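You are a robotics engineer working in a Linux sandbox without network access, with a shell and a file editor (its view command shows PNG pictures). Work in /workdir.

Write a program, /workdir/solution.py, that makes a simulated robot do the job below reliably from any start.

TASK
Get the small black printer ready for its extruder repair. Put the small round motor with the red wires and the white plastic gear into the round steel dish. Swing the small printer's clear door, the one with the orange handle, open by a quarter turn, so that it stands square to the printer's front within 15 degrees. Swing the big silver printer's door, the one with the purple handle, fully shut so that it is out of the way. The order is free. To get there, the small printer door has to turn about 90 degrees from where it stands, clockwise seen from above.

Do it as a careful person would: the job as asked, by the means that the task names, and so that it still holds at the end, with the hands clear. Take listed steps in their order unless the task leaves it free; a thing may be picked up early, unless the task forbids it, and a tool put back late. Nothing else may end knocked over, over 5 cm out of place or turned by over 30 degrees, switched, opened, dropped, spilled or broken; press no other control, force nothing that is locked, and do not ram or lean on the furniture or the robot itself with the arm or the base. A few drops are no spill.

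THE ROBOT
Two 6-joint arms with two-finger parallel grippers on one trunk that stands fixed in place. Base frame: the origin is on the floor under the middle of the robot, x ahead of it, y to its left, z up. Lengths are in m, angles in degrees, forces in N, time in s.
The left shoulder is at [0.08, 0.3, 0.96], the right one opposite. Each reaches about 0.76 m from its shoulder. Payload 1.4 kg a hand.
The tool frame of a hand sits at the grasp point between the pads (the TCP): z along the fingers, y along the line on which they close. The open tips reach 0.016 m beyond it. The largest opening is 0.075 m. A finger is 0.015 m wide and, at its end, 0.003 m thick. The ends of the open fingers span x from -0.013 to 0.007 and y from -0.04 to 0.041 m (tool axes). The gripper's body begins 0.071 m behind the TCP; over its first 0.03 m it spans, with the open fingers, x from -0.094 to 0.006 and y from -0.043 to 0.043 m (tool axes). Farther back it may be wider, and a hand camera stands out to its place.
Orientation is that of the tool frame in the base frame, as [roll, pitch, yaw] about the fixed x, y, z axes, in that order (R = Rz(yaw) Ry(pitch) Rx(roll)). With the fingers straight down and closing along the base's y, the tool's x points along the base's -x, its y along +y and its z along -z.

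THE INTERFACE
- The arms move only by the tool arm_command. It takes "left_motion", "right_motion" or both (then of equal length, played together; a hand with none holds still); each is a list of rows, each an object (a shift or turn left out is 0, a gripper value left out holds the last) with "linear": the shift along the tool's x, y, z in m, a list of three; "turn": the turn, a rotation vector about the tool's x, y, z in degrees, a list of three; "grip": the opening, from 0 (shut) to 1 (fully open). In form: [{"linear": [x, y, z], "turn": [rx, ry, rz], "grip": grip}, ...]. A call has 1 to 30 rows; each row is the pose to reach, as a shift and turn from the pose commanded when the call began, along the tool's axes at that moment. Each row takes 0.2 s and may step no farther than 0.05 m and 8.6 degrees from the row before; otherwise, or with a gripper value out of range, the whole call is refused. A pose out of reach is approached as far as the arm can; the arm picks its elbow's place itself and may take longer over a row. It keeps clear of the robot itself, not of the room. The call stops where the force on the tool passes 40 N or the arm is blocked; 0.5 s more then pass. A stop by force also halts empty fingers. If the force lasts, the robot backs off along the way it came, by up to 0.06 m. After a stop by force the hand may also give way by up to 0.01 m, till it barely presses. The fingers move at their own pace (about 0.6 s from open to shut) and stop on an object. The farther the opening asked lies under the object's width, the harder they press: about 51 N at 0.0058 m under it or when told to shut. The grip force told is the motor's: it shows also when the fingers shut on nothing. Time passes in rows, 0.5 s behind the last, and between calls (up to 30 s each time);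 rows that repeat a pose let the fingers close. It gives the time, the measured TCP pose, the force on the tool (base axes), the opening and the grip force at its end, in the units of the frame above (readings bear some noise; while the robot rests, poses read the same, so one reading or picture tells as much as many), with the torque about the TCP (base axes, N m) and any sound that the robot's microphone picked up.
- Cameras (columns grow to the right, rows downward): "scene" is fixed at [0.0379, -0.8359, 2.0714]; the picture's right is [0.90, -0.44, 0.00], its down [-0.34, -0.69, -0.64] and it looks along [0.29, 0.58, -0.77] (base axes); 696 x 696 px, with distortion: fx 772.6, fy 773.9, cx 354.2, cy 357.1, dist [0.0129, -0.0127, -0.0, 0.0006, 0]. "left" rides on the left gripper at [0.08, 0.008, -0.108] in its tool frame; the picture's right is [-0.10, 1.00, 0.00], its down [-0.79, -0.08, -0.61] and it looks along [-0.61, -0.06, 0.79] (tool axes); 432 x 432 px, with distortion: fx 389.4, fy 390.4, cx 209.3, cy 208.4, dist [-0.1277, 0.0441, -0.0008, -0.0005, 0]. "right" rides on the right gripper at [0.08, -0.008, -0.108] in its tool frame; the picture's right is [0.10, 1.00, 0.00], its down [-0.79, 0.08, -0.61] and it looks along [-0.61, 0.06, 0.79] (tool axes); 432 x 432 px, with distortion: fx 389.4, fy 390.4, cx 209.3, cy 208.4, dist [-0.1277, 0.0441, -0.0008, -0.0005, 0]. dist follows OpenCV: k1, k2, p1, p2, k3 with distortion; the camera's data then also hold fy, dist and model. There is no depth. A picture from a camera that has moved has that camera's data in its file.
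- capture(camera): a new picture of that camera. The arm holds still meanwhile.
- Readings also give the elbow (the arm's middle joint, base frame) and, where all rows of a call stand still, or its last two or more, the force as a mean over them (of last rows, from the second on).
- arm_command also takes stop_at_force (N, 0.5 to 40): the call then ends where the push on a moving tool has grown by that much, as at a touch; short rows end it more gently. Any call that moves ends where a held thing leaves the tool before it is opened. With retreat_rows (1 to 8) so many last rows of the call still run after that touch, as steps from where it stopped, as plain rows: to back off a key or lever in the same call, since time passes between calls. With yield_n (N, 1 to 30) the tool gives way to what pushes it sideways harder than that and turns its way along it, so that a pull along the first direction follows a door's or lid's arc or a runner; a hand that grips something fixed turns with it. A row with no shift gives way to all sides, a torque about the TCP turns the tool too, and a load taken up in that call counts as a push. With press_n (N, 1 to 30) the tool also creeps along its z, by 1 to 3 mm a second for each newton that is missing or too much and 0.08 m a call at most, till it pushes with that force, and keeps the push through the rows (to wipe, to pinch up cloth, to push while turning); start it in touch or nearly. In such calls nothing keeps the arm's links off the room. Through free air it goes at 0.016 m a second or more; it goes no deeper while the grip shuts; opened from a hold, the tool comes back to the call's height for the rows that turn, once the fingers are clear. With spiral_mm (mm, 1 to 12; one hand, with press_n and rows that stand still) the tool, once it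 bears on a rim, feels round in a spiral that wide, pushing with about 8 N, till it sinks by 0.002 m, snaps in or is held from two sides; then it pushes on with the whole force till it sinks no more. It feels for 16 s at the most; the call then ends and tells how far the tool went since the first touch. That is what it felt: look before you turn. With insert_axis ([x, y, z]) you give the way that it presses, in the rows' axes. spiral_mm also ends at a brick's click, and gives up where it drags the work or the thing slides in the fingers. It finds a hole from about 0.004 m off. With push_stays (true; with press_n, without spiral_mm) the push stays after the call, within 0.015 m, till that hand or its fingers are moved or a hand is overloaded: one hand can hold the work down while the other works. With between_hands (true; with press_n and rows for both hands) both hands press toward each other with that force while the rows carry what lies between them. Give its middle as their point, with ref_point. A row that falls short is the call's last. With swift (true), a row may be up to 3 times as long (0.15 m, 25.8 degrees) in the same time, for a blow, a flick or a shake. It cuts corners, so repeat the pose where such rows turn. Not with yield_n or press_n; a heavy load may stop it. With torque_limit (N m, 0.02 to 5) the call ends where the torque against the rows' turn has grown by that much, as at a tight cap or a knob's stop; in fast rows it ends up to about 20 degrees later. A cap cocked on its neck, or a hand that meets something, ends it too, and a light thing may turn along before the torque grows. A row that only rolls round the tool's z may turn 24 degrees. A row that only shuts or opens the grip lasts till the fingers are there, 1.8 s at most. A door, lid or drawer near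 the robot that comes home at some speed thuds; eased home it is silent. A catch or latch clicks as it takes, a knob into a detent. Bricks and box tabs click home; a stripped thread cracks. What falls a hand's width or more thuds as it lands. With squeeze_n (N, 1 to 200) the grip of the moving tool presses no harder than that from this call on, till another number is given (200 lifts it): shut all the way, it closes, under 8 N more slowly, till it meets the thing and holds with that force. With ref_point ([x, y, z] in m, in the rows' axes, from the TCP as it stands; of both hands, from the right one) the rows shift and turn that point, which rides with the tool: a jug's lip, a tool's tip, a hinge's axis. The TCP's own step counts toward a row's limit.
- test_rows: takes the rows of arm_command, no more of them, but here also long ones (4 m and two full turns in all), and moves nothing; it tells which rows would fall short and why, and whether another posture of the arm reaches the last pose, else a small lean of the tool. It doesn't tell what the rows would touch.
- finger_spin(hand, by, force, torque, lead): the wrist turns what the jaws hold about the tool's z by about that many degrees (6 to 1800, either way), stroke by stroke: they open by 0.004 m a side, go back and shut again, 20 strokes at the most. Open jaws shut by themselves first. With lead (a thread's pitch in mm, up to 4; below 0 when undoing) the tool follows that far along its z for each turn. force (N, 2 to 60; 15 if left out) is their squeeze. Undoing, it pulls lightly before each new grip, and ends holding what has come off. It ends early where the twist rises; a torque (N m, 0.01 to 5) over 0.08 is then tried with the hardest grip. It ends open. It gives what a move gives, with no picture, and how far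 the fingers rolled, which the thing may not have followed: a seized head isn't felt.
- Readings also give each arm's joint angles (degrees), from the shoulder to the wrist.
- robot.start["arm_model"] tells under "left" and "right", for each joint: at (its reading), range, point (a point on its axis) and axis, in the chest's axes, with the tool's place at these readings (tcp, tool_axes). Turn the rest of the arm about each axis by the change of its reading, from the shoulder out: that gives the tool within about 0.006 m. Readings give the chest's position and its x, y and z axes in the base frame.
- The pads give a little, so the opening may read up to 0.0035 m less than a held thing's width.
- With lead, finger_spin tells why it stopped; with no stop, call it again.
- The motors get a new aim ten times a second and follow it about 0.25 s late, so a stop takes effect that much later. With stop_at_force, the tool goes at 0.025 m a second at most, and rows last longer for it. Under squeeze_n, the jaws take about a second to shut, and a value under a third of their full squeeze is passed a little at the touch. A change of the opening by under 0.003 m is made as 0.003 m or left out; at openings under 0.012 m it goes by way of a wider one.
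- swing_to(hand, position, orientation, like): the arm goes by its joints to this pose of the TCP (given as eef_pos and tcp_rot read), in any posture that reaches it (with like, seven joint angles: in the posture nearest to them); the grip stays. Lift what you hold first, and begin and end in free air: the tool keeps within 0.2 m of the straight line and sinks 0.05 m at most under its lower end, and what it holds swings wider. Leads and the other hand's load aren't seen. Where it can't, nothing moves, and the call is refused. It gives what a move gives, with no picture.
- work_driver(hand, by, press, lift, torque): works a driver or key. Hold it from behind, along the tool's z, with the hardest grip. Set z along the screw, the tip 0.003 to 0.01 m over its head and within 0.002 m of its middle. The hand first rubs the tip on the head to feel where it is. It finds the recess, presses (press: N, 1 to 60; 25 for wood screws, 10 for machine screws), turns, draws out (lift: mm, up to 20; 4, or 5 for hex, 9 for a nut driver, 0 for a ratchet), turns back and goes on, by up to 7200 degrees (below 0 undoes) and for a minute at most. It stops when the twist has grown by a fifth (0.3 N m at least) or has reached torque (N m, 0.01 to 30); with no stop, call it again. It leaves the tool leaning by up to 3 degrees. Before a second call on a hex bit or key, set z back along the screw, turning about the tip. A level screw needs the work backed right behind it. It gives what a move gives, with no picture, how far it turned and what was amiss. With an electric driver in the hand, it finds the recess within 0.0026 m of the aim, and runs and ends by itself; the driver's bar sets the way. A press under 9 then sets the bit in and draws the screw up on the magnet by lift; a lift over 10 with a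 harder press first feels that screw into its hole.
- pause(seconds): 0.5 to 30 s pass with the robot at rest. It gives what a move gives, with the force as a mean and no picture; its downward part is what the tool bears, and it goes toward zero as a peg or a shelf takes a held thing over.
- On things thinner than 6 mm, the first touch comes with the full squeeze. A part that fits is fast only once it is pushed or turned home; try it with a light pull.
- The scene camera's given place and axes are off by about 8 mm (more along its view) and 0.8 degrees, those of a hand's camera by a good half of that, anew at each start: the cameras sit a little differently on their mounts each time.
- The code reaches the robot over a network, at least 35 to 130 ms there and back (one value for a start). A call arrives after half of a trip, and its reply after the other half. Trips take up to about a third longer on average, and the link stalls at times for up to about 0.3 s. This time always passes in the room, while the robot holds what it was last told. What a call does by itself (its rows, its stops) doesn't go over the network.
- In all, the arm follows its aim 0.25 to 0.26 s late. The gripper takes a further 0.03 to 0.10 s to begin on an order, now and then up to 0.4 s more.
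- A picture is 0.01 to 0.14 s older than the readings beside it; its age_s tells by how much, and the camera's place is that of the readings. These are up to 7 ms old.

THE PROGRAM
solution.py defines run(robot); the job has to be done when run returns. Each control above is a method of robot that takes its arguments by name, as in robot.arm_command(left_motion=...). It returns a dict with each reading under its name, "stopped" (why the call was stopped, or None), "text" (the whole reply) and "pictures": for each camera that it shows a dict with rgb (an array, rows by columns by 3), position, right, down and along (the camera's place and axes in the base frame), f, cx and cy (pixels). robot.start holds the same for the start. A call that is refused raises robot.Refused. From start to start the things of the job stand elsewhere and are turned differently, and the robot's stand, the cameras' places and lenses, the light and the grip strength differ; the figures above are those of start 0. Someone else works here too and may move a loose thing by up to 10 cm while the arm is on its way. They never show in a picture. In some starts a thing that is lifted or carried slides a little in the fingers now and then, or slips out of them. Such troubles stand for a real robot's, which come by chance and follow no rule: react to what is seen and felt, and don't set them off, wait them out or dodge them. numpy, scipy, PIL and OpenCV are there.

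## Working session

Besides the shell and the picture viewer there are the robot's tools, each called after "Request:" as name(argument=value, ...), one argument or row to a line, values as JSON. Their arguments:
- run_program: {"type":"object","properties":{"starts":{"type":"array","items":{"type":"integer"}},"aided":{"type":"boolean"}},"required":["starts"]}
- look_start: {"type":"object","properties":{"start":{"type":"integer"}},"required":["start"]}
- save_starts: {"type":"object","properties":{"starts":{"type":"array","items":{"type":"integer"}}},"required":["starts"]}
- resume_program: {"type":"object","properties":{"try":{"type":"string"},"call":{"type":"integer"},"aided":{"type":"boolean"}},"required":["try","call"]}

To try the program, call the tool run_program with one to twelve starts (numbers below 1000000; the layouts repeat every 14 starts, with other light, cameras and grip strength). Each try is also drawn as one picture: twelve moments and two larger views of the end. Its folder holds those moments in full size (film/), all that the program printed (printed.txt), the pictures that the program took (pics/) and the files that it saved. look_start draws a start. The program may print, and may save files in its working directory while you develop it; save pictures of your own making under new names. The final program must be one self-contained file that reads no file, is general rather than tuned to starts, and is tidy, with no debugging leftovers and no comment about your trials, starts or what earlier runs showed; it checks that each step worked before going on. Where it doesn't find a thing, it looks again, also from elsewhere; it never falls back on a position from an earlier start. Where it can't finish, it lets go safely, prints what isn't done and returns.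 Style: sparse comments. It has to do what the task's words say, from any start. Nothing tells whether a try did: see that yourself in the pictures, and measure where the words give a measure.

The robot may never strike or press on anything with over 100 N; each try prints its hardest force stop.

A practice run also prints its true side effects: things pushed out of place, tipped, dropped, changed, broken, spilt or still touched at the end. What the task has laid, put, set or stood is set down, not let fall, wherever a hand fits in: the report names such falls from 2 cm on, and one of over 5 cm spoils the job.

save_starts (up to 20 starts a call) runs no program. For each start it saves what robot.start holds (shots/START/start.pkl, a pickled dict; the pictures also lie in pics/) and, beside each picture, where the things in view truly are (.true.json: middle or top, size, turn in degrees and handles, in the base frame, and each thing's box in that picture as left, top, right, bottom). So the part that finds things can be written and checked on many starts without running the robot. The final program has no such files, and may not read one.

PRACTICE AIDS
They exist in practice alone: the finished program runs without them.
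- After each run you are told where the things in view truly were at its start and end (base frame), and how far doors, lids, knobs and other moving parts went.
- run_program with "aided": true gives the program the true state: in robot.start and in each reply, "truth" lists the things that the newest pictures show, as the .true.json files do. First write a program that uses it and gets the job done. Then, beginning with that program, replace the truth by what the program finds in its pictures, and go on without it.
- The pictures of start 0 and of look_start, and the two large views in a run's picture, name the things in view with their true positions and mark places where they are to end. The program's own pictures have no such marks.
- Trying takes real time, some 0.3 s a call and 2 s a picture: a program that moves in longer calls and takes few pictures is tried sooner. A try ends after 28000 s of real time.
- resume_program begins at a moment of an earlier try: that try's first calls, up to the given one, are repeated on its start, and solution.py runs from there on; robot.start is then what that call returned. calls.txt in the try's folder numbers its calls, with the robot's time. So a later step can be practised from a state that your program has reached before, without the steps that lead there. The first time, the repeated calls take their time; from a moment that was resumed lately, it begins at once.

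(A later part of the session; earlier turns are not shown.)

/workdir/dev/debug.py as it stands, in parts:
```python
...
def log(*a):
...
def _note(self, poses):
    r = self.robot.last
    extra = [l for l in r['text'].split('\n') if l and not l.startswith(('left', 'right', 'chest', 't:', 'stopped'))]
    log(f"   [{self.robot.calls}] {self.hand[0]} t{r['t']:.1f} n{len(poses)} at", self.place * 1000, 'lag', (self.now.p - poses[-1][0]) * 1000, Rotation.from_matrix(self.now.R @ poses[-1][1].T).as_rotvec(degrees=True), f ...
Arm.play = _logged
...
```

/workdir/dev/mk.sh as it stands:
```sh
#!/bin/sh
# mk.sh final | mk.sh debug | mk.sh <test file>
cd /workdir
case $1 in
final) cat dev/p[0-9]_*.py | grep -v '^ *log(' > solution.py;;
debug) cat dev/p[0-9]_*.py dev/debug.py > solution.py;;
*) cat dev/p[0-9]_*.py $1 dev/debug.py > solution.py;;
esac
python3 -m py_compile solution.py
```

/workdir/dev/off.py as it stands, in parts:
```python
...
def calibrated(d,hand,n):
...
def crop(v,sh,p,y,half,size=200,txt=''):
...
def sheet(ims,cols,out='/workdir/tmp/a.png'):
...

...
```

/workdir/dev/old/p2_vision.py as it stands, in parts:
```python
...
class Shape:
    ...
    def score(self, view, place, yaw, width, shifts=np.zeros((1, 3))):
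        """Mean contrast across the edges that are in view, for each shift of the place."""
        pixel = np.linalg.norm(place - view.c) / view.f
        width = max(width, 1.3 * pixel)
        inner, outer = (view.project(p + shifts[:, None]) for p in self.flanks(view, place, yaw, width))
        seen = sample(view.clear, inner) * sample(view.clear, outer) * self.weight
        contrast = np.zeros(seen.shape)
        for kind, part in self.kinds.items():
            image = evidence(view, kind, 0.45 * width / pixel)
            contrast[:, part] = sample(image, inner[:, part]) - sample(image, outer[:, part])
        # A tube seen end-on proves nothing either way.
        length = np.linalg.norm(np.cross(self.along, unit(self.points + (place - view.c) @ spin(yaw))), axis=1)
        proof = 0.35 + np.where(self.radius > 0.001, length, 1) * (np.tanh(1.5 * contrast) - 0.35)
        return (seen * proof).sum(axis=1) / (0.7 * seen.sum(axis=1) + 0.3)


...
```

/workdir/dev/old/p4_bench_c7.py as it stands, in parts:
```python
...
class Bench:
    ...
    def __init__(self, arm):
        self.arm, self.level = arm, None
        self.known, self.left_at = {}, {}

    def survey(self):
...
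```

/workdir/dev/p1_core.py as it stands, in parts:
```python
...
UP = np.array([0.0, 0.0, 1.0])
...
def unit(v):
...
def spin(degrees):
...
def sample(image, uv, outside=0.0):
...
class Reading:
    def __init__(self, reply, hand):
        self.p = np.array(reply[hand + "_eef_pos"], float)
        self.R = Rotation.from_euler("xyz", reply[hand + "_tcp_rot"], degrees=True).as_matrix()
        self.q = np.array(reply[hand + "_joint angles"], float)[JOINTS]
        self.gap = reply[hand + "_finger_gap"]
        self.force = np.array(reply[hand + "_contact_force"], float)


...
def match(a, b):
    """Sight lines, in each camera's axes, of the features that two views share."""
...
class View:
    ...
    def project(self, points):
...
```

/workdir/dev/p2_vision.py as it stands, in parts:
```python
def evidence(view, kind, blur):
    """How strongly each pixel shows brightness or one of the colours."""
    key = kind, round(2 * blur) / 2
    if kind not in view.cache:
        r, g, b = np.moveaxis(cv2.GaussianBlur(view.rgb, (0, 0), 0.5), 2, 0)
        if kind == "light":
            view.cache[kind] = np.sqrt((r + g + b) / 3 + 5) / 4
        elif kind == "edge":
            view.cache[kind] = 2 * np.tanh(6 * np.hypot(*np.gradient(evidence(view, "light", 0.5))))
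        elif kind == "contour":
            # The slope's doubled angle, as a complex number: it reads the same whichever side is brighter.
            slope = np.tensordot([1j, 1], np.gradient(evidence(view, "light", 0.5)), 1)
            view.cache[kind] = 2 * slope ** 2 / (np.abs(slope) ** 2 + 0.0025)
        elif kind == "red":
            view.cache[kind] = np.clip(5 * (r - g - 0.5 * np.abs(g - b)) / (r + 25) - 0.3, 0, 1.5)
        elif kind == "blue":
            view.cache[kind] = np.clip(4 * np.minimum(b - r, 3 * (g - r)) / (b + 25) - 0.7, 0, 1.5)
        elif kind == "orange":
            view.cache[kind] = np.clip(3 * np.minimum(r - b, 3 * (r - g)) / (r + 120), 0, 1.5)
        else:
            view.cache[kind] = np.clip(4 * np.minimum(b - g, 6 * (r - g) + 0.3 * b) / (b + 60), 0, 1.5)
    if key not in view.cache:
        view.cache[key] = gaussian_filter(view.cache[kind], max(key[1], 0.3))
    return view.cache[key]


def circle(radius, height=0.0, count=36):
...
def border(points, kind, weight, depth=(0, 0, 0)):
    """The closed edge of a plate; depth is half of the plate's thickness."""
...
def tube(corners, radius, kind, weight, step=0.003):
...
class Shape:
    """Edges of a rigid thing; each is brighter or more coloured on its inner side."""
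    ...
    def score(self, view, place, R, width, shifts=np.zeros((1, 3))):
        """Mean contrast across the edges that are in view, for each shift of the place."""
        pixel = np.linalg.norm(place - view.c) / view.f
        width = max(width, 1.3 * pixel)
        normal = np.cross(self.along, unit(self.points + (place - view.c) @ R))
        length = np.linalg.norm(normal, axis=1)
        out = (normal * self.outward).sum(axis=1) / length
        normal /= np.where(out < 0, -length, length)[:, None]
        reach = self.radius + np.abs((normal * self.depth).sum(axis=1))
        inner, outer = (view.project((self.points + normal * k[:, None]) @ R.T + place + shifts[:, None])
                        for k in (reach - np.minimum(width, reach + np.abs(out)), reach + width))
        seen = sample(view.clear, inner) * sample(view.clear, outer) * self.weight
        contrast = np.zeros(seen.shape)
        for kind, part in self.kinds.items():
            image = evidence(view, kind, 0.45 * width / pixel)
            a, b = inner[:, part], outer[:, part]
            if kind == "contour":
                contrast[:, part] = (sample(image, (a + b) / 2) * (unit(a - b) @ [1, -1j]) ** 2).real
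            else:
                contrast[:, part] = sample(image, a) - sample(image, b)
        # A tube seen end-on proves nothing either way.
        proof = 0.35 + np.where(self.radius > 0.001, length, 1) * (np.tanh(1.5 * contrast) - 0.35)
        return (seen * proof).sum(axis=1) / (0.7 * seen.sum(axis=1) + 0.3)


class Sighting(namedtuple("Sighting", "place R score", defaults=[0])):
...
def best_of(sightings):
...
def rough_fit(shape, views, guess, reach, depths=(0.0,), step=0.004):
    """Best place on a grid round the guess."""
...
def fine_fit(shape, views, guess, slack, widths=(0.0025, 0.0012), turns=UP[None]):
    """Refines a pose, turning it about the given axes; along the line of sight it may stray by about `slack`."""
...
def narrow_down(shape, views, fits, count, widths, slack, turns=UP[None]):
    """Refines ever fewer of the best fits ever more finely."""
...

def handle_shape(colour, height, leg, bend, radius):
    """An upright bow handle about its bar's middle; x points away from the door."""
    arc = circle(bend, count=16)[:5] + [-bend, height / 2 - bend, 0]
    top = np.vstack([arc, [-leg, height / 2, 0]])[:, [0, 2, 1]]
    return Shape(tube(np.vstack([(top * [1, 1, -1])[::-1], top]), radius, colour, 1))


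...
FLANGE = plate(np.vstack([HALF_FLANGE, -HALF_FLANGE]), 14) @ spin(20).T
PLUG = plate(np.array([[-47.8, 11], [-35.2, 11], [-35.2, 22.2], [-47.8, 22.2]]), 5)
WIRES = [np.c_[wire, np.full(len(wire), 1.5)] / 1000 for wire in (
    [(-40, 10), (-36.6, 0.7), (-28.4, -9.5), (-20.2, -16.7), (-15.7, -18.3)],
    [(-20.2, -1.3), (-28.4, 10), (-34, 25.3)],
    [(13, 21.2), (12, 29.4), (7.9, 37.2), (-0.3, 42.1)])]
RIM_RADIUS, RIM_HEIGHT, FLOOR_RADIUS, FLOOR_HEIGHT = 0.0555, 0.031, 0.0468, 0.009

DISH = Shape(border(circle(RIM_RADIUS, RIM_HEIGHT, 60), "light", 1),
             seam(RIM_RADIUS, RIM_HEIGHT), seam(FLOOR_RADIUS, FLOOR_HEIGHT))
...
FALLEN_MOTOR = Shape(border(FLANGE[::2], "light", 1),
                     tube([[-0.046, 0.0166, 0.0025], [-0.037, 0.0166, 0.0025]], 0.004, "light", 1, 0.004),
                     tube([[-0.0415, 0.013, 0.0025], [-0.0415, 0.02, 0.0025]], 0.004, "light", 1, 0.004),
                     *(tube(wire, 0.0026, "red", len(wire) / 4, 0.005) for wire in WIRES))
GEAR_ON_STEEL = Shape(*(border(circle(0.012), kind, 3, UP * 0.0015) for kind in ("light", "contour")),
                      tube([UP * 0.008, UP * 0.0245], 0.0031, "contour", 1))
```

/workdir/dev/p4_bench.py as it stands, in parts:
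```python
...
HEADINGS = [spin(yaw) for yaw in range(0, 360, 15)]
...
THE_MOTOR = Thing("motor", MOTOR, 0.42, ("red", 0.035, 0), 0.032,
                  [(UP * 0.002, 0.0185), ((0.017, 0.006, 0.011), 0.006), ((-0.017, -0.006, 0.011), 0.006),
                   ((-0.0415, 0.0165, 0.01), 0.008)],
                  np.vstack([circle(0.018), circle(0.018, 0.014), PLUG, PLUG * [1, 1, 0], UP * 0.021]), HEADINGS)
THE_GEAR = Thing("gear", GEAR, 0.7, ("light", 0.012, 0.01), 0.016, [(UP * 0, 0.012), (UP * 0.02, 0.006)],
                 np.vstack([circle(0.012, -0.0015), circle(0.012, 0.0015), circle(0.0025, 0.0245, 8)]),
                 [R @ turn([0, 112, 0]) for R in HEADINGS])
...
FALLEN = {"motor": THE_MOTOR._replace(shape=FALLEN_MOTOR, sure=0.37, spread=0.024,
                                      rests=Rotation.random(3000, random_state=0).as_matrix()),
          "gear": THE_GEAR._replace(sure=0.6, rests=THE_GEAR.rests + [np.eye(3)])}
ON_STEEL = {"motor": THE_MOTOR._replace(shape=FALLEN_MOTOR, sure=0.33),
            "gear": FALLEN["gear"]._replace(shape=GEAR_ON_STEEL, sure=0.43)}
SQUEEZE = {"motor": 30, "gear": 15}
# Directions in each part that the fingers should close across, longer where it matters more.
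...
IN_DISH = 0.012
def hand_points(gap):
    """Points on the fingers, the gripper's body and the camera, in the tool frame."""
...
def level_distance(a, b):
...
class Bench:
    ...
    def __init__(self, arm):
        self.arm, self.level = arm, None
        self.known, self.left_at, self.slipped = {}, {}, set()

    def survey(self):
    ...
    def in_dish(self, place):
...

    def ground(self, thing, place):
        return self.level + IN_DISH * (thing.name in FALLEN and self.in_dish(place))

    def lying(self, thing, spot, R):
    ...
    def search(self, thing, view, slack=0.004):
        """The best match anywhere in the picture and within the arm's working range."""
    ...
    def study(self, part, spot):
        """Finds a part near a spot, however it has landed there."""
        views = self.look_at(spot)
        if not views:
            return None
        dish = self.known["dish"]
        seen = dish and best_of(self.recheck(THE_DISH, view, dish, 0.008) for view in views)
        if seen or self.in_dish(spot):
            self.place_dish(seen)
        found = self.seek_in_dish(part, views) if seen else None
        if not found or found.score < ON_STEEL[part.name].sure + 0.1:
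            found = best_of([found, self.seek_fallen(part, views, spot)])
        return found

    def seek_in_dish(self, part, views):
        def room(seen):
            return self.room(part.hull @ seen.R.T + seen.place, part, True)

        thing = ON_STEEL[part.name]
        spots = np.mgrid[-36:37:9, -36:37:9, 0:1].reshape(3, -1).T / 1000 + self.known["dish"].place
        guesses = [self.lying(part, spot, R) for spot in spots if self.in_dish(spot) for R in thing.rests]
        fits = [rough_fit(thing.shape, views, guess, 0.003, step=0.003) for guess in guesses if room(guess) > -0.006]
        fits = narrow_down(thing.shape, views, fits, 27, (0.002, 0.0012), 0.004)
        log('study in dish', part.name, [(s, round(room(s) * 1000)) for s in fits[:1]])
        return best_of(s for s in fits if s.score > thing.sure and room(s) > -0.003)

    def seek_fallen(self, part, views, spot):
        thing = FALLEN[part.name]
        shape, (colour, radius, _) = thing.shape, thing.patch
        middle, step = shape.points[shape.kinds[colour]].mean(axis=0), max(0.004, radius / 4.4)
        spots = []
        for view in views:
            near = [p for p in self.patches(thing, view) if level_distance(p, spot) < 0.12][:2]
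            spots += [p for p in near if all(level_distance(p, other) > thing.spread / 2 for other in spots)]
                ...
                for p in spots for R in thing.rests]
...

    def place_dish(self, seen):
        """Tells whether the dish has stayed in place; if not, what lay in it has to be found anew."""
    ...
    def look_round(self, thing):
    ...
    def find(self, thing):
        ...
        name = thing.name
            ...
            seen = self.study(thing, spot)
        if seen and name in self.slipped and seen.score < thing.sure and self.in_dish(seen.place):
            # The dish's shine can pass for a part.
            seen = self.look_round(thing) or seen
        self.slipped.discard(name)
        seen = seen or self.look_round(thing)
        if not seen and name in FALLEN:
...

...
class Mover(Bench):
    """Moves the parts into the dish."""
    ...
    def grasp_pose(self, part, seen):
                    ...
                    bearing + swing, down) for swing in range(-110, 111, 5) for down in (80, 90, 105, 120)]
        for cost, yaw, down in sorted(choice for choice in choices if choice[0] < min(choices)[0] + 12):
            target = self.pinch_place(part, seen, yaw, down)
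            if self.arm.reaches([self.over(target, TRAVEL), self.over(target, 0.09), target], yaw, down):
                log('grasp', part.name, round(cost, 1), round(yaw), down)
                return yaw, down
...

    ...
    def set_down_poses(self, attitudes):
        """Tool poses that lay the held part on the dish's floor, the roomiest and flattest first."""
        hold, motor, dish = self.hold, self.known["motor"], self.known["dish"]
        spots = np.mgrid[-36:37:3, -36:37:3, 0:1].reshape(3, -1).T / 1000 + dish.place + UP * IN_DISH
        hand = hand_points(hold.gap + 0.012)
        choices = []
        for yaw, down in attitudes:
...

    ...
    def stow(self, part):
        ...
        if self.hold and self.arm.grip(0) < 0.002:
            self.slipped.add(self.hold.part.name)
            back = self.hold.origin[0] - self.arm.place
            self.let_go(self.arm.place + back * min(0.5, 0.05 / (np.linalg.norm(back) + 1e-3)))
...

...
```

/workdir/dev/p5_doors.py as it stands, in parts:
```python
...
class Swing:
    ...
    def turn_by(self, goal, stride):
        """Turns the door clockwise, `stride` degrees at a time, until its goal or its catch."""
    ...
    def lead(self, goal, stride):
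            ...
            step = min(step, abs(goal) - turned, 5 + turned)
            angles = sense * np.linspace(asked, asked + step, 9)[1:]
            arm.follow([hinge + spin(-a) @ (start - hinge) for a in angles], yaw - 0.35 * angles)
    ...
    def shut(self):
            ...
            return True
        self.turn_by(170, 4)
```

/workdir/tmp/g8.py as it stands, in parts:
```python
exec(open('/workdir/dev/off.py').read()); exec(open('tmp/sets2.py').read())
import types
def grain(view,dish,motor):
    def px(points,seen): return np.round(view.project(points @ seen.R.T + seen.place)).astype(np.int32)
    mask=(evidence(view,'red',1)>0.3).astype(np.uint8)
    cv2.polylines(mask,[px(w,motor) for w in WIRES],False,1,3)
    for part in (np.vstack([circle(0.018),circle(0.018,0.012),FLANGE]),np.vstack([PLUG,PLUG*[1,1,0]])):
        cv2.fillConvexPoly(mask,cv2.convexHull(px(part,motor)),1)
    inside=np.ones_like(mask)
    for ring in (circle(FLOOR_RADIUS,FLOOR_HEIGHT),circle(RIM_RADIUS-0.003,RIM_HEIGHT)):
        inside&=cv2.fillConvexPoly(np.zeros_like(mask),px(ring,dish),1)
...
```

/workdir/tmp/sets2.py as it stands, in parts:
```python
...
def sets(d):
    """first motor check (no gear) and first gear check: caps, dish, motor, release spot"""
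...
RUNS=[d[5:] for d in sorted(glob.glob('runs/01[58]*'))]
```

```bash
cd /workdir && cp dev/p2_vision.py dev/old/p2_vision_c7.py && python3 - <<'E'
def edit(p,pairs):
    s=open(p).read()
    for a,b in pairs:
        assert s.count(a)==1,(a,s.count(a)); s=s.replace(a,b)
    open(p,'w').write(s)
edit('dev/p2_vision.py',[
("""        elif kind == "contour":
            # The slope's doubled angle, as a complex number: it reads the same whichever side is brighter.
            slope = np.tensordot([1j, 1], np.gradient(evidence(view, "light", 0.5)), 1)
            view.cache[kind] = 2 * slope ** 2 / (np.abs(slope) ** 2 + 0.0025)
""",""),
("""            a, b = inner[:, part], outer[:, part]
            if kind == "contour":
                contrast[:, part] = (sample(image, (a + b) / 2) * (unit(a - b) @ [1, -1j]) ** 2).real
            else:
                contrast[:, part] = sample(image, a) - sample(image, b)
""","""            contrast[:, part] = sample(image, inner[:, part]) - sample(image, outer[:, part])
"""),
("""GEAR_ON_STEEL = Shape(*(border(circle(0.012), kind, 3, UP * 0.0015) for kind in ("light", "contour")),
                      tube([UP * 0.008, UP * 0.0245], 0.0031, "contour", 1))
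""",""),
("""def handle_shape(""",'''def cover(view, bodies):
    """The pixels that convex bodies take up."""
    mask = np.zeros(view.clear.shape, np.uint8)
    for body in bodies:
        cv2.fillConvexPoly(mask, cv2.convexHull(np.round(view.project(body)).astype(np.int32)), 1)
    return mask


def handle_shape('''),
("""RIM_RADIUS, RIM_HEIGHT,""" + """ FLOOR_RADIUS, FLOOR_HEIGHT = ""","""MOTOR_BODIES = [np.vstack([circle(0.018), circle(0.018, 0.012), FLANGE]), np.vstack([PLUG, PLUG * [1, 1, 0]]),
                *(wire[i:i + 2] for wire in WIRES for i in range(len(wire) - 1))]
RIM_RADIUS, RIM_HEIGHT, FLOOR_RADIUS, FLOOR_HEIGHT = """),
])
s=open('dev/p4_bench.py').read()
a=s.index("    def seek_in_dish("); b=s.index("    def seek_fallen(")
new='''    def motor_in_dish(self, views):
        def room(seen):
            return self.room(THE_MOTOR.hull @ seen.R.T + seen.place, THE_MOTOR, True)

        guesses = [self.lying(THE_MOTOR, spot, R) for spot in self.floor_spots(0.009) for R in HEADINGS]
        fits = [rough_fit(FALLEN_MOTOR, views, guess, 0.003, step=0.003) for guess in guesses if room(guess) > -0.006]
        fits = narrow_down(FALLEN_MOTOR, views, fits, 27, (0.002, 0.0012), 0.004)
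        log('study in dish motor', [(s, round(room(s) * 1000)) for s in fits[:1]])
        return best_of(s for s in fits if s.score > 0.33 and room(s) > -0.003)

    def gear_in_dish(self, views):
        """The gear is as bright as the steel, but shows as fine detail that is not the motor's."""
        dish, motor = self.known["dish"], self.known["motor"]
        if motor:
            motor = fine_fit(FALLEN_MOTOR, views, rough_fit(FALLEN_MOTOR, views, motor, 0.006, step=0.003), 0.004)
        bodies = [body @ motor.R.T + motor.place for body in MOTOR_BODIES] if motor else []
        spots, detail = self.floor_spots(0.003) + UP * 0.008, 0
        for view in views:
            bare = view.clear * (evidence(view, "red", 1) < 0.3) * (1 - cover(view, bodies))
            for ring in (circle(FLOOR_RADIUS, FLOOR_HEIGHT), circle(RIM_RADIUS - 0.003, RIM_HEIGHT)):
                bare *= cover(view, [ring + dish.place])
            fine = np.clip(np.abs(evidence(view, "light", 1) - evidence(view, "light", 1.5)) / 0.02 - 0.5, 0, 1)
            blur = 0.009 * view.f / np.linalg.norm(view.c - dish.place)
            detail += sample(gaussian_filter(fine * cv2.erode(bare, np.ones((9, 9))), blur), view.project(spots))
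        seen = Sighting(spots[detail.argmax()], np.eye(3), detail.max() / len(views))
        log('study in dish gear', [(seen, 0)])
        return seen if seen.score > 0.145 else None

'''
open('dev/p4_bench.py','w').write(s[:a]+new+s[b:])
edit('dev/p4_bench.py',[
("""ON_STEEL = {"motor": THE_MOTOR._replace(shape=FALLEN_MOTOR, sure=0.33),
            "gear": FALLEN["gear"]._replace(shape=GEAR_ON_STEEL, sure=0.43)}
""",""),
("""        self.known, self.left_at, self.slipped = {}, {}, set()
""","""        self.known, self.left_at = {}, {}
"""),
("""        if seen and name in self.slipped and seen.score < thing.sure and self.in_dish(seen.place):
            # The dish's shine can pass for a part.
            seen = self.look_round(thing) or seen
        self.slipped.discard(name)
""",""),
("""            self.slipped.add(self.hold.part.name)
""",""),
("""        found = self.seek_in_dish(part, views) if seen else None
        if not found or found.score < ON_STEEL[part.name].sure + 0.1:
            found = best_of([found, self.seek_fallen(part, views, spot)])
        return found
""","""        if part is THE_GEAR:
            return (seen and self.gear_in_dish(views)) or self.seek_fallen(part, views, spot)
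        found = seen and self.motor_in_dish(views)
        return found if found and found.score > part.sure else best_of([found, self.seek_fallen(part, views, spot)])
"""),
("""    def ground(self, thing, place):
""","""    def floor_spots(self, step):
        ticks = np.arange(-0.045, 0.046, step)
        spots = np.stack(np.meshgrid(ticks, ticks, [IN_DISH]), -1).reshape(-1, 3)
        return spots[np.hypot(*spots.T[:2]) < 0.043] + self.known["dish"].place

    def ground(self, thing, place):
"""),
("""        spots = np.mgrid[-36:37:3, -36:37:3, 0:1].reshape(3, -1).T / 1000 + dish.place + UP * IN_DISH
        hand = hand_points(hold.gap + 0.012)
""","""        spots, hand = self.floor_spots(0.003), hand_points(hold.gap + 0.012)
"""),
("""        for cost, yaw, down in sorted(choice""","""        for _, yaw, down in sorted(choice"""),
("""log('grasp', part.name, round(cost, 1), round(yaw), down)""","""log('grasp', part.name, round(_, 1), round(yaw), down)"""),
])
edit('dev/p1_core.py',[("""        self.force = np.array(reply[hand + "_contact_force"], float)
""","")])
edit('dev/debug.py',[("self.now.force","np.array(r[self.hand + '_contact_force'])")])
E
grep -n "force" dev/p[0-9]*.py; cat tmp/m1.py
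```

```text
exec(open('/workdir/dev/off.py').read())
class A: pass
st=pickle.load(open('/workdir/shots/0/start.pkl','rb'))
a=A(); a.body=Body(st,'left'); a.yaw=0; a.reaches=lambda *x:True
m=Mover(a); m.level=0.75
dish=Sighting(np.array([0.35,0.2,0.75]),np.eye(3))
def held(part,seen):
    yaw,down=m.grasp_pose(part,seen); R=aim(yaw,down); p=m.pinch_place(part,seen,yaw,down); a.yaw=yaw
    hull,outline=((pts@seen.R.T+seen.place-p)@R for pts in (part.hull,part.shape.points))
    m.hold=Hold(part,hull,np.vstack([hull,outline]),pinch_point(part,seen)[1]-0.001,(p,yaw,down)); return p,yaw,down
for myaw in range(0,360,45):
    m.known={'dish':dish,'glue stick':None,'gear':None,'motor':None}
    seen=m.lying(THE_MOTOR,np.array([0.47,0.1,0]),spin(myaw)); p,yaw,down=held(THE_MOTOR,seen)
    b=a.body.bearing(dish.place)
    att=lambda:[(y,d) for y in a.yaw+np.arange(-180,181,20) if abs(y-b)<105 for d in (down,)]
    q,y,d=m.set_down_poses(att())[0]
    mot=Sighting(q+spin(y-yaw)@(seen.place-p),spin(myaw+y-yaw)); m.known['motor']=mot
    r1=m.room(np.vstack([m.hold.outline,hand_points(m.hold.gap+0.012)])@aim(y,d).T+q,THE_MOTOR,True)
    out=[]
    for gy in (0,180):
        seen=m.lying(THE_GEAR,np.array([0.25,0.35,0]),spin(gy)@turn([0,112,0])); p,yaw,down=held(THE_GEAR,seen)
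        q,y,d=m.set_down_poses(att())[0]
        out.append(round(1000*m.room(np.vstack([m.hold.outline,hand_points(m.hold.gap+0.012)])@aim(y,d).T+q,THE_GEAR,True),1))
    print(myaw,'offset',round(1000*level_distance(mot.place,dish.place),1),((mot.place-dish.place)@mot.R*1000)[:2],'room',round(r1*1000,1),'gear room',out)
```

```bash
cd /workdir && sed -i 's/hold, motor, dish = self.hold, self.known\["motor"\], self.known\["dish"\]/hold, motor = self.hold, self.known["motor"]/' dev/p4_bench.py && python3 tmp/m1.py && cp dev/p4_bench.py tmp/p4_keep.py && python3 - <<'E'
p='dev/p4_bench.py'; s=open(p).read()
a="""            if motor:
                wires = np.vstack(WIRES) @ motor.R.T + motor.place
"""
assert s.count(a)==1
s=s.replace(a,"""            if hold.part is THE_MOTOR:
                # Off the middle, it leaves more room for the gear.
                merit = np.minimum(merit, 0.005) + 0.2 * level_distance(outline[:, 0], self.known["dish"].place)
            elif motor:
                wires = np.vstack(WIRES) @ motor.R.T + motor.place
""").replace("level_distance(outline[:, 0], self","level_distance(places, self")
open(p,'w').write(s)
E
python3 tmp/m1.py
```

```text
0 offset 11.5 [ 7.9 -8.3] room 5.5 gear room [np.float64(3.5), np.float64(2.1)]
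45 offset 14.9 [13.  -7.2] room 8.6 gear room [np.float64(0.0), np.float64(2.9)]
90 offset 14.7 [13.1 -6.7] room 9.3 gear room [np.float64(0.2), np.float64(2.3)]
135 offset 14.7 [13. -7.] room 9.3 gear room [np.float64(3.9), np.float64(2.3)]
180 offset 14.7 [13.1 -6.7] room 9.3 gear room [np.float64(3.7), np.float64(1.0)]
225 offset 12.5 [12.4 -1.3] room 5.5 gear room [np.float64(1.6), np.float64(2.9)]
270 offset 12.1 [10.9 -5.3] room 5.5 gear room [np.float64(3.2), np.float64(-1.0)]
315 offset 10.0 [ 8.3 -5.7] room 5.5 gear room [np.float64(4.4), np.float64(2.3)]
0 offset 14.1 [13.9 -2.3] room 5.0 gear room [np.float64(0.0), np.float64(2.5)]
45 offset 20.0 [19.4 -5.1] room 5.3 gear room [np.float64(-0.3), np.float64(2.9)]
90 offset 20.2 [19.1 -6.7] room 5.2 gear room [np.float64(1.2), np.float64(2.3)]
135 offset 19.9 [19.3 -4.9] room 6.0 gear room [np.float64(3.3), np.float64(2.9)]
180 offset 20.2 [19.1 -6.7] room 5.2 gear room [np.float64(2.2), np.float64(2.7)]
225 offset 13.4 [  6.1 -11.9] room 5.2 gear room [np.float64(5.5), np.float64(0.4)]
270 offset 14.1 [13.9 -2.3] room 5.0 gear room [np.float64(1.7), np.float64(2.3)]
315 offset 13.5 [  6.1 -12.1] room 5.0 gear room [np.float64(5.8), np.float64(2.9)]
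```

```bash
cd /workdir && cp tmp/p4_keep.py dev/p4_bench.py && python3 - <<'E'
p='dev/p5_doors.py'; s=open(p).read()
for a,b in [("np.linspace(asked, asked + step, 9)[1:]","np.linspace(asked, asked + step, 5 + int(step / 3))[1:]"),("self.turn_by(170, 4)","self.turn_by(170, 2)")]:
    assert s.count(a)==1; s=s.replace(a,b)
open(p,'w').write(s)
E
cat > tmp/g10.py <<'E'
exec(open('/workdir/dev/off.py').read()); import re,types
last=[None]
def log(*a):
    if a[0]=='study in dish gear': last[0]=a[1][0][0]
for d in sorted(glob.glob('runs/01[67]*')):
    B,V=calibrated(d,'left',6); caps=[];dish=[];mo=None;out=[];dm=None
    for l in open(d+'/log.txt'):
        m=re.search(r'cap (\d+) left',l)
        if m: caps.append(int(m[1])); dish=[]
        m=re.match(r'recheck dish <(\S+) (\S+) (\S+) yaw \S+ tilt 0 s(\S+)>',l)
        if m: dish.append((float(m[4]),np.array(m.groups()[:3],float)/1000))
        m=re.match(r'(?:TRUTH|look round) motor <(\S+) (\S+) (\S+) yaw (\S+) tilt (\S+)',l)
        if m:
            mo=Sighting(np.array(m.groups()[:3],float)/1000,spin(float(m[4]))); 
            if dish: dm=max(dish,key=lambda x:x[0])[1]
        if l.startswith('TRUTH gear') and dish and max(dish,key=lambda x:x[0])[0]>0.26:
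            D=max(dish,key=lambda x:x[0])[1]
            M=Mover(types.SimpleNamespace(body=B)); M.level=D[2]; M.known={'dish':Sighting(D,np.eye(3)),'motor':mo._replace(place=mo.place+(D-dm if dm is not None else 0))}
            M.gear_in_dish([V[c] for c in caps[-3:]])
            r=re.search(r"'r', (\d+)",l); out.append('%.2f(r%s c%d)'%(last[0].score,r and r[1],caps[-1]))
    print(d[5:],*out,flush=True)
E
python3 tmp/g10.py
```

```text
016_start14 0.04(r96 c21) 0.33(r34 c27)
016_start15 0.26(r90 c30) 0.23(r87 c35) 0.19(r74 c40) 0.22(r17 c55) 0.23(r18 c70) 0.22(r16 c85) 0.24(r17 c100) 0.25(r18 c115)
016_start16 0.06(r110 c21) 0.39(r27 c27)
016_start17 0.05(r109 c21) 0.36(r28 c27)
016_start18 0.06(r97 c27) 0.42(r32 c33) 0.41(r32 c48) 0.42(r32 c63)
016_start19 0.11(r111 c21) 0.42(r21 c27)
016_start30 0.06(r61 c21) 0.04(r61 c25) 0.04(r61 c29) 0.04(r61 c33) 0.04(r61 c37) 0.04(r61 c41) 0.04(r61 c45)
016_start33 0.14(r109 c21) 0.51(r20 c27)
017_start14 0.06(r85 c16) 0.28(r34 c22)
017_start15 0.09(r90 c21) 0.39(r34 c28)
017_start20 0.06(r86 c20) 0.49(r22 c26) 0.48(r22 c41)
017_start21 0.14(r35 c21)
017_start36 0.04(r143 c21) 0.04(r143 c36) 0.05(r143 c51) 0.04(r143 c66) 0.04(r143 c81) 0.05(r143 c96) 0.05(r143 c111)
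017_start37 0.11(r83 c23) 0.11(r94 c27) 0.39(r33 c33)
017_start39 0.23(r35 c29)
017_start40 0.02(r55 c32)
```

```bash
cd /workdir && cat > tmp/g11.py <<'E'
src=open('tmp/g10.py').read()
src=src.replace("for d in sorted(glob.glob('runs/01[67]*')):","ims=[]\nfor d,want in (('runs/016_start15',(30,55)),('runs/016_start33',(21,)),('runs/017_start21',(21,)),('runs/017_start39',(29,))):")
src=src.replace("            M.gear_in_dish([V[c] for c in caps[-3:]])","""            if caps[-1] not in want: continue
            vs=[V[c] for c in caps[-3:]]; M.gear_in_dish(vs); m2=M.known['motor']
            m2=fine_fit(FALLEN_MOTOR, vs, rough_fit(FALLEN_MOTOR, vs, m2, 0.006, step=0.003), 0.004); print(M.known['motor'],m2,last[0])
            for v in vs:
                rgb=v.rgb; v.rgb=(rgb*(1-0.5*cover(v,[b@m2.R.T+m2.place for b in MOTOR_BODIES])[...,None]*np.array([1,0,1]))).astype(np.float32)
                v.rgb=cv2.circle(v.rgb,tuple(np.round(v.project(last[0].place)).astype(int)),3,(255,255,0))
                ims.append(crop(v,None,D+UP*0.015,None,0.06,250,d[5:]));v.rgb=rgb""")
exec(src); sheet(ims,6)
E
python3 tmp/g11.py
```

```text
<396.2 250.2 759.0 yaw 84 tilt 0 s0.00> <404.3 249.2 761.7 yaw 86 tilt 0 s0.35> <348.9 242.3 773.1 yaw 0 tilt 0 s0.26>
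<397.5 249.4 759.8 yaw 84 tilt 0 s0.00> <405.4 246.8 759.8 yaw 85 tilt 0 s0.44> <353.2 253.5 773.9 yaw 0 tilt 0 s0.22>
016_start15 0.26(r90 c30) 0.22(r17 c55)
<312.8 197.4 768.0 yaw 120 tilt 0 s0.00> <312.6 197.9 769.7 yaw 119 tilt 0 s0.39> <286.0 187.6 774.8 yaw 0 tilt 0 s0.14>
016_start33 0.14(r109 c21)
<376.3 141.1 764.7 yaw 114 tilt 0 s0.00> <376.1 143.1 766.2 yaw 113 tilt 0 s0.44> <392.5 162.4 772.4 yaw 0 tilt 0 s0.14>
017_start21 0.14(r35 c21)
<435.0 232.6 763.8 yaw -73 tilt 0 s0.00> <435.4 232.3 759.9 yaw -75 tilt 0 s0.45> <400.8 237.5 771.8 yaw 0 tilt 0 s0.23>
017_start39 0.23(r35 c29)
```

View /workdir/tmp/a.png

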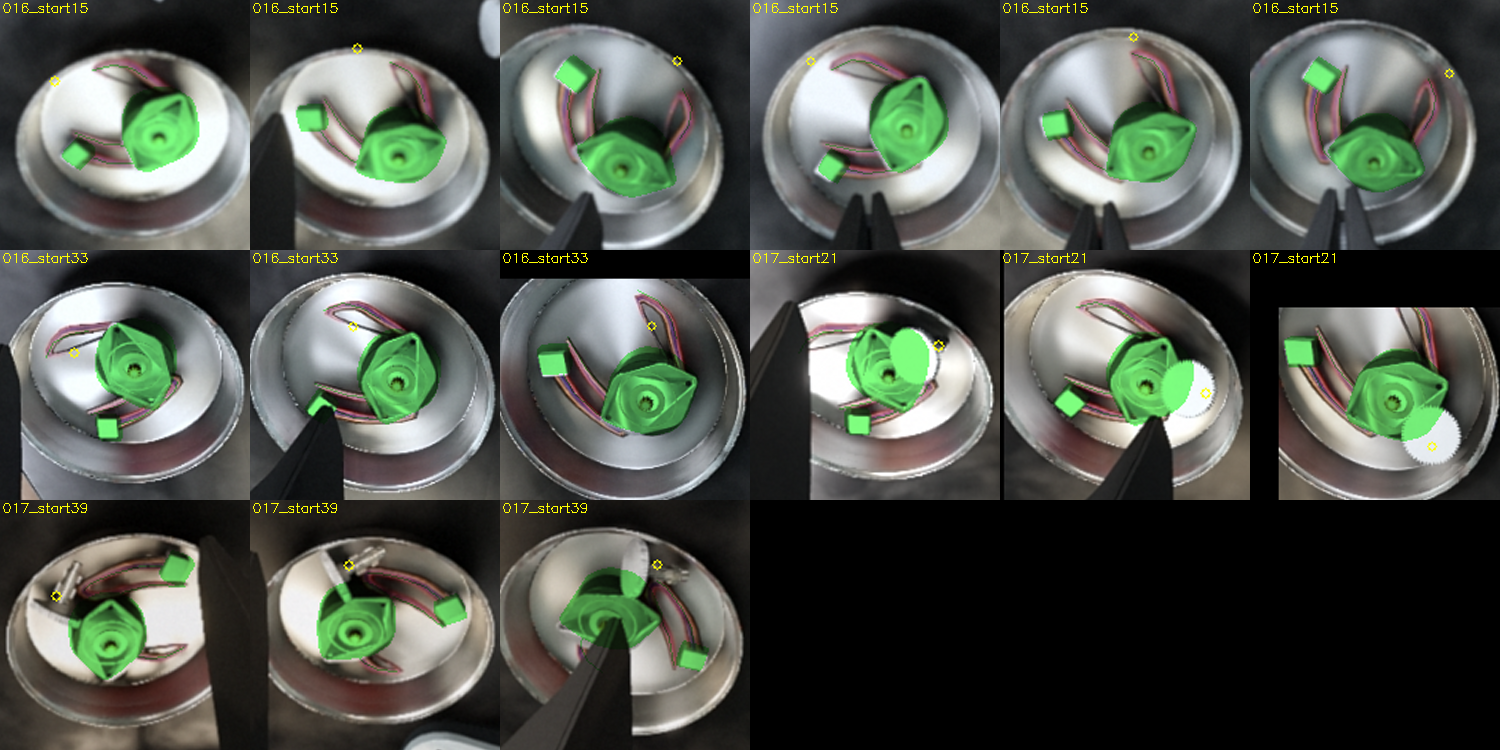

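```bash
cd /workdir && grep -A4 "cap 30 left" runs/016_start15/log.txt | cut -c1-120; python3 - <<'E'
def edit(p,pairs):
    s=open(p).read()
    for a,b in pairs:
        assert s.count(a)==1,(a,s.count(a)); s=s.replace(a,b)
    open(p,'w').write(s)
edit('dev/p2_vision.py',[("""                *(wire[i:i + 2] for wire in WIRES for i in range(len(wire) - 1))]
""","""                np.vstack([WIRES[2], [0.002, 0.017, 0]]),
                *(wire[i:i + 2] for wire in WIRES for i in range(len(wire) - 1))]
""")])
edit('dev/p4_bench.py',[("""        if seen or self.in_dish(spot):
""","""        seen = seen and fine_fit(DISH, views, seen, 0.008)
        if seen or self.in_dish(spot):
""")])
s=open('tmp/g10.py').read()
s=s.replace("            M.gear_in_dish([V[c] for c in caps[-3:]])","            M.place_dish(fine_fit(DISH,[V[c] for c in caps[-3:]],M.known['dish'],0.008)); M.gear_in_dish([V[c] for c in caps[-3:]])").replace("M.known={'dish'","M.known={'gear':None,'dish'")
s+='''
exec(open('tmp/sets2.py').read())
for d in RUNS:
    S=sets(d); B,V=calibrated('runs/'+d,'left',6); g,m=S['gear'],S['motor']; o=[]
    for s in (g,m):
        vs=[V[c] for c in s['caps']]; M=Mover(types.SimpleNamespace(body=B))
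        M.known={'dish':fine_fit(DISH,vs,Sighting(s['dish'],np.eye(3)),0.008),'motor':Sighting(m['place']+s['dish']-m['dish'],spin(m['yaw']))}
        M.gear_in_dish(vs); o.append(last[0].score)
    print(d[9:],'%.2f/%.2f'%tuple(o),end='  ')
'''
open('tmp/g12.py','w').write(s)
E
python3 tmp/g12.py
```

```text
   [124] cap 30 left
recheck dish <390.7 239.6 752.6 yaw 14 tilt 0 s0.59>
recheck dish <390.9 239.3 753.1 yaw 0 tilt 0 s0.61>
recheck dish <391.6 237.7 754.9 yaw 7 tilt 0 s0.54>
study in dish gear [(<388.3 257.4 767.9 yaw -16 tilt 112 s0.50>, -15)]
016_start14 0.04(r96 c21) 0.33(r34 c27)
016_start15 0.13(r90 c30) 0.09(r87 c35) 0.10(r74 c40) 0.05(r17 c55) 0.05(r18 c70) 0.05(r16 c85) 0.05(r17 c100) 0.05(r18 c115)
016_start16 0.06(r110 c21) 0.38(r27 c27)
016_start17 0.04(r109 c21) 0.35(r28 c27)
016_start18 0.06(r97 c27) 0.43(r32 c33) 0.42(r32 c48) 0.41(r32 c63)
016_start19 0.03(r111 c21) 0.40(r21 c27)
016_start30 0.06(r61 c21) 0.03(r61 c25) 0.03(r61 c29) 0.03(r61 c33) 0.03(r61 c37) 0.04(r61 c41) 0.04(r61 c45)
016_start33 0.08(r109 c21) 0.51(r20 c27)
017_start14 0.06(r85 c16) 0.26(r34 c22)
017_start15 0.07(r90 c21) 0.39(r34 c28)
017_start20 0.02(r86 c20) 0.49(r22 c26) 0.48(r22 c41)
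017_start21 0.15(r35 c21)
017_start36 0.04(r143 c21) 0.02(r143 c36) 0.03(r143 c51) 0.03(r143 c66) 0.03(r143 c81) 0.03(r143 c96) 0.03(r143 c111)
017_start37 0.09(r83 c23) 0.03(r94 c27) 0.39(r33 c33)
017_start39 0.27(r35 c29)
017_start40 0.02(r55 c32)
29 0.29/0.06  30 0.23/0.07  33 0.46/0.05  35 0.31/0.07  36 0.40/0.04  37 0.40/0.04  39 0.27/0.03  40 0.30/0.03  42 0.37/0.04  43 0.44/0.05  44 0.25/0.07  45 0.41/0.03  46 0.43/0.05  47 0.36/0.04  48 0.29/0.04  49 0.29/0.08  50 0.43/0.07  51 0.42/0.05  52 0.42/0.02  53 0.26/0.03  
```

```bash
cd /workdir && dev/mk.sh final && python3 tmp/unused.py; awk 'length>120{print FNR": "length}' solution.py; dev/mk.sh debug
```

```text
unused def run
attrs never read set()
```

Request:
run_program(
  starts=[54,55,56,57,58,59,60,61,62,63,64,65],
)

```text
start 54: the program ran to its end; ended at 231 s after 168 calls; force stops 0; side effects: none; picture: runs/019_start54/film.png
truly, at the start (base frame, m): small round motor middle [0.444, 0.148, 0.76], turned -32.0 degrees; steel parts dish middle [0.424, 0.311, 0.766], turned -45.0 degrees; white gear middle [0.279, 0.416, 0.757], turned 61.0 degrees; small printer door middle [0.762, 0.352, 1.002], turned to 0.0 degrees (shut 0.0, open 115.0); big printer door middle [0.682, -0.344, 1.038], turned to 70.0 degrees (shut 0.0, open 160.0); glue stick middle [0.414, 0.499, 0.798], turned -45.0 degrees; 6 mm screw middle [0.555, 0.201, 0.752], turned -9.0 degrees; label maker power button middle [0.569, 0.425, 0.79], slid to -0.0 (shut 0.0, open 0.002); steel drive gear middle [0.586, 0.241, 0.754], turned -15.0 degrees; steel pin middle [0.582, 0.208, 0.751], turned -55.0 degrees; 12 mm screw middle [0.524, 0.137, 0.752], turned -163.0 degrees; steel pin middle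 [0.59, 0.221, 0.751], turned -25.0 degrees; steel pin middle [0.59, 0.214, 0.751], turned -31.0 degrees; label maker middle [0.582, 0.393, 0.775], turned -31.0 degrees; label maker print button middle [0.617, 0.395, 0.79], slid to -0.0 (shut 0.0, open 0.002); 3 mm screw middle [0.517, 0.112, 0.752], turned 36.0 degrees
truly, at the end (base frame, m): small round motor middle [0.428, 0.315, 0.771], turned -55.0 degrees; steel parts dish middle [0.424, 0.311, 0.766], turned -45.0 degrees; white gear middle [0.446, 0.335, 0.768], turned 59.0 degrees; small printer door middle [0.584, 0.345, 1.002], turned to 88.6 degrees (shut 0.0, open 115.0); big printer door middle [0.697, -0.149, 1.038], turned to 0.0 degrees (shut 0.0, open 160.0); glue stick middle [0.414, 0.499, 0.798], turned -45.0 degrees; filament end middle [0.349, 0.569, 0.752], turned -37.0 degrees; large brass insert middle [0.417, 0.573, 0.772], slid to 0.0 (shut 0.0, open 0.006); label maker power button middle [0.569, 0.425, 0.79], slid to -0.0 (shut 0.0, open 0.002); printed block middle [0.417, 0.573, 0.76], turned -45.0 degrees; large brass insert middle [0.361, 0.629, 0.772], slid to 0.0 (shut 0.0, open 0.006); label maker middle [0.582, 0.393, 0.775], turned -31.0 degrees; printed block middle [0.361, 0.629, 0.76], turned -45.0 degrees; label maker print button middle [0.617, 0.395, 0.79], slid to -0.0 (shut 0.0, open 0.002); printer print button middle [0.64, -0.153, 0.796], slid to -0.0 (shut 0.0, open 0.002); steel drive gear middle [0.586, 0.241, 0.754], turned -15.0 degrees
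truly, parts that move: small printer door turns from 0 (shut) to 115 (open) degrees: 0 at the start, 0 to 88.6 on the way, 88.6 at the end; big printer door turns from 0 (shut) to 160 (open) degrees: 70 at the start, 0 to 70.5 on the way, 0 at the end; label maker power button slides from 0 (shut) to 2 (open) mm: -0 at the start, -0 to -0 on the way, -0 at the end; label maker print button slides from 0 (shut) to 2 (open) mm: -0 at the start, -0 to -0 on the way, -0 at the end; large brass insert slides from 0 (shut) to 6 (open) mm: 0 at the start, 0 to 0 on the way, 0 at the end; printer home button slides from 0 (shut) to 2 (open) mm: -0 at the start, -0 to -0 on the way, -0 at the end; printer bed button slides from 0 (shut) to 2 (open) mm: -0 at the start, -0 to -0 on the way, -0 at the end; printer light button slides from 0 (shut) to 2 (open) mm: -0 at the start, -0 to -0 on the way, -0 at the end

start 55: the program ran to its end; ended at 248 s after 174 calls; force stops 0; side effects: none; picture: runs/019_start55/film.png
truly, at the start (base frame, m): small round motor middle [0.386, 0.046, 0.76], turned -158.0 degrees; steel parts dish middle [0.424, 0.17, 0.766], turned -45.0 degrees; white gear middle [0.294, 0.245, 0.757], turned -98.0 degrees; small printer door middle [0.762, 0.21, 1.002], turned to 0.0 degrees (shut 0.0, open 115.0); big printer door middle [0.682, -0.485, 1.038], turned to 70.0 degrees (shut 0.0, open 160.0); glue stick middle [0.414, 0.357, 0.798], turned -45.0 degrees; large brass insert middle [0.417, 0.431, 0.772], slid to 0.0 (shut 0.0, open 0.006); printed block middle [0.417, 0.431, 0.76], turned -45.0 degrees; filament end middle [0.349, 0.428, 0.752], turned -37.0 degrees; label maker power button middle [0.569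, 0.283, 0.79], slid to -0.0 (shut 0.0, open 0.002); printed block middle [0.361, 0.488, 0.76], turned -45.0 degrees; label maker middle [0.582, 0.251, 0.775], turned -31.0 degrees; label maker print button middle [0.617, 0.254, 0.79], slid to -0.0 (shut 0.0, open 0.002); printer print button middle [0.64, -0.294, 0.796], slid to -0.0 (shut 0.0, open 0.002); printer heat button middle [0.654, -0.308, 0.796], slid to -0.0 (shut 0.0, open 0.002); brass standoff middle [0.536, -0.105, 0.752], turned -113.0 degrees
truly, at the end (base frame, m): small round motor middle [0.422, 0.167, 0.771], turned -165.0 degrees; steel parts dish middle [0.424, 0.17, 0.766], turned -45.0 degrees; white gear middle [0.437, 0.14, 0.768], turned -53.0 degrees; small printer door middle [0.582, 0.205, 1.002], turned to 89.5 degrees (shut 0.0, open 115.0); big printer door middle [0.697, -0.291, 1.038], turned to 0.0 degrees (shut 0.0, open 160.0); glue stick middle [0.414, 0.357, 0.798], turned -45.0 degrees; printed block middle [0.417, 0.431, 0.76], turned -45.0 degrees; label maker power button middle [0.569, 0.283, 0.79], slid to -0.0 (shut 0.0, open 0.002); printer print button middle [0.64, -0.294, 0.796], slid to -0.0 (shut 0.0, open 0.002); printer heat button middle [0.654, -0.308, 0.796], slid to -0.0 (shut 0.0, open 0.002); brass standoff middle [0.536, -0.105, 0.752], turned -113.0 degrees; label maker middle [0.582, 0.251, 0.775], turned -31.0 degrees; printer home button middle [0.669, -0.321, 0.796], slid to -0.0 (shut 0.0, open 0.002); 16 mm screw middle [0.52, -0.071, 0.752], turned -22.0 degrees; label maker print button middle [0.617, 0.254, 0.79], slid to -0.0 (shut 0.0, open 0.002); printer bed button middle [0.683, -0.335, 0.796], slid to -0.0 (shut 0.0, open 0.002)
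truly, parts that move: small printer door turns from 0 (shut) to 115 (open) degrees: 0 at the start, 0 to 89.5 on the way, 89.5 at the end; big printer door turns from 0 (shut) to 160 (open) degrees: 70 at the start, 0 to 70.4 on the way, 0 at the end; large brass insert slides from 0 (shut) to 6 (open) mm: 0 at the start, 0 to 0 on the way, 0 at the end; label maker power button slides from 0 (shut) to 2 (open) mm: -0 at the start, -0 to -0 on the way, -0 at the end; label maker print button slides from 0 (shut) to 2 (open) mm: -0 at the start, -0 to -0 on the way, -0 at the end; printer print button slides from 0 (shut) to 2 (open) mm: -0 at the start, -0 to -0 on the way, -0 at the end; printer heat button slides from 0 (shut) to 2 (open) mm: -0 at the start, -0 to -0 on the way, -0 at the end; small printer print button slides from 0 (shut) to 2 (open) mm: -0 at the start, -0 to -0 on the way, -0 at the end

start 56: the program ran to its end; ended at 242 s after 169 calls; force stops 0; side effects: none; picture: runs/019_start56/film.png
truly, at the start (base frame, m): small round motor middle [0.483, 0.139, 0.76], turned -37.0 degrees; steel parts dish middle [0.39, 0.231, 0.766], turned 140.0 degrees; white gear middle [0.267, 0.283, 0.757], turned -53.0 degrees; small printer door middle [0.762, 0.281, 1.002], turned to 0.0 degrees (shut 0.0, open 115.0); big printer door middle [0.682, -0.415, 1.038], turned to 70.0 degrees (shut 0.0, open 160.0); glue stick middle [0.414, 0.428, 0.798], turned -45.0 degrees; label maker power button middle [0.569, 0.354, 0.79], slid to -0.0 (shut 0.0, open 0.002); label maker middle [0.582, 0.322, 0.775], turned -31.0 degrees; printed block middle [0.417, 0.502, 0.76], turned -45.0 degrees; label maker print button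 middle [0.617, 0.325, 0.79], slid to -0.0 (shut 0.0, open 0.002); filament end middle [0.349, 0.498, 0.752], turned -37.0 degrees; steel drive gear middle [0.586, 0.171, 0.754], turned -15.0 degrees; printer print button middle [0.64, -0.223, 0.796], slid to -0.0 (shut 0.0, open 0.002); printer heat button middle [0.654, -0.237, 0.796], slid to -0.0 (shut 0.0, open 0.002); printer home button middle [0.669, -0.251, 0.796], slid to -0.0 (shut 0.0, open 0.002); purple spacer middle [0.62, 0.17, 0.753], turned -3.0 degrees
truly, at the end (base frame, m): small round motor middle [0.395, 0.239, 0.771], turned -38.0 degrees; steel parts dish middle [0.39, 0.231, 0.766], turned 140.0 degrees; white gear middle [0.404, 0.262, 0.768], turned 67.0 degrees; small printer door middle [0.579, 0.28, 1.002], turned to 92.0 degrees (shut 0.0, open 115.0); big printer door middle [0.697, -0.22, 1.038], turned to 0.0 degrees (shut 0.0, open 160.0); glue stick middle [0.414, 0.428, 0.798], turned -45.0 degrees; filament end middle [0.349, 0.498, 0.752], turned -37.0 degrees; printed block middle [0.417, 0.502, 0.76], turned -45.0 degrees; printed block middle [0.361, 0.559, 0.76], turned -45.0 degrees; label maker power button middle [0.569, 0.354, 0.79], slid to -0.0 (shut 0.0, open 0.002); threaded rod middle [0.643, -0.102, 0.95], turned to -0.0 degrees (shut 0.0, open 360.0); printer print button middle [0.64, -0.223, 0.796], slid to -0.0 (shut 0.0, open 0.002); printer heat button middle [0.654, -0.237, 0.796], slid to -0.0 (shut 0.0, open 0.002); label maker middle [0.582, 0.322, 0.775], turned -31.0 degrees; printer home button middle [0.669, -0.251, 0.796], slid to -0.0 (shut 0.0, open 0.002); label maker print button middle [0.617, 0.325, 0.79], slid to -0.0 (shut 0.0, open 0.002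)
truly, parts that move: small printer door turns from 0 (shut) to 115 (open) degrees: 0 at the start, 0 to 92 on the way, 92 at the end; big printer door turns from 0 (shut) to 160 (open) degrees: 70 at the start, -0 to 70.3 on the way, 0 at the end; label maker power button slides from 0 (shut) to 2 (open) mm: -0 at the start, -0 to -0 on the way, -0 at the end; label maker print button slides from 0 (shut) to 2 (open) mm: -0 at the start, -0 to -0 on the way, -0 at the end; printer print button slides from 0 (shut) to 2 (open) mm: -0 at the start, -0 to -0 on the way, -0 at the end; printer heat button slides from 0 (shut) to 2 (open) mm: -0 at the start, -0 to -0 on the way, -0 at the end; printer home button slides from 0 (shut) to 2 (open) mm: -0 at the start, -0 to -0 on the way, -0 at the end; press handle slides from 0 (shut) to 58 (open) mm: -0 at the start, -0 to -0 on the way, -0 at the end

start 57: the program ran to its end; ended at 239 s after 169 calls; force stops 0; side effects: none; picture: runs/019_start57/film.png
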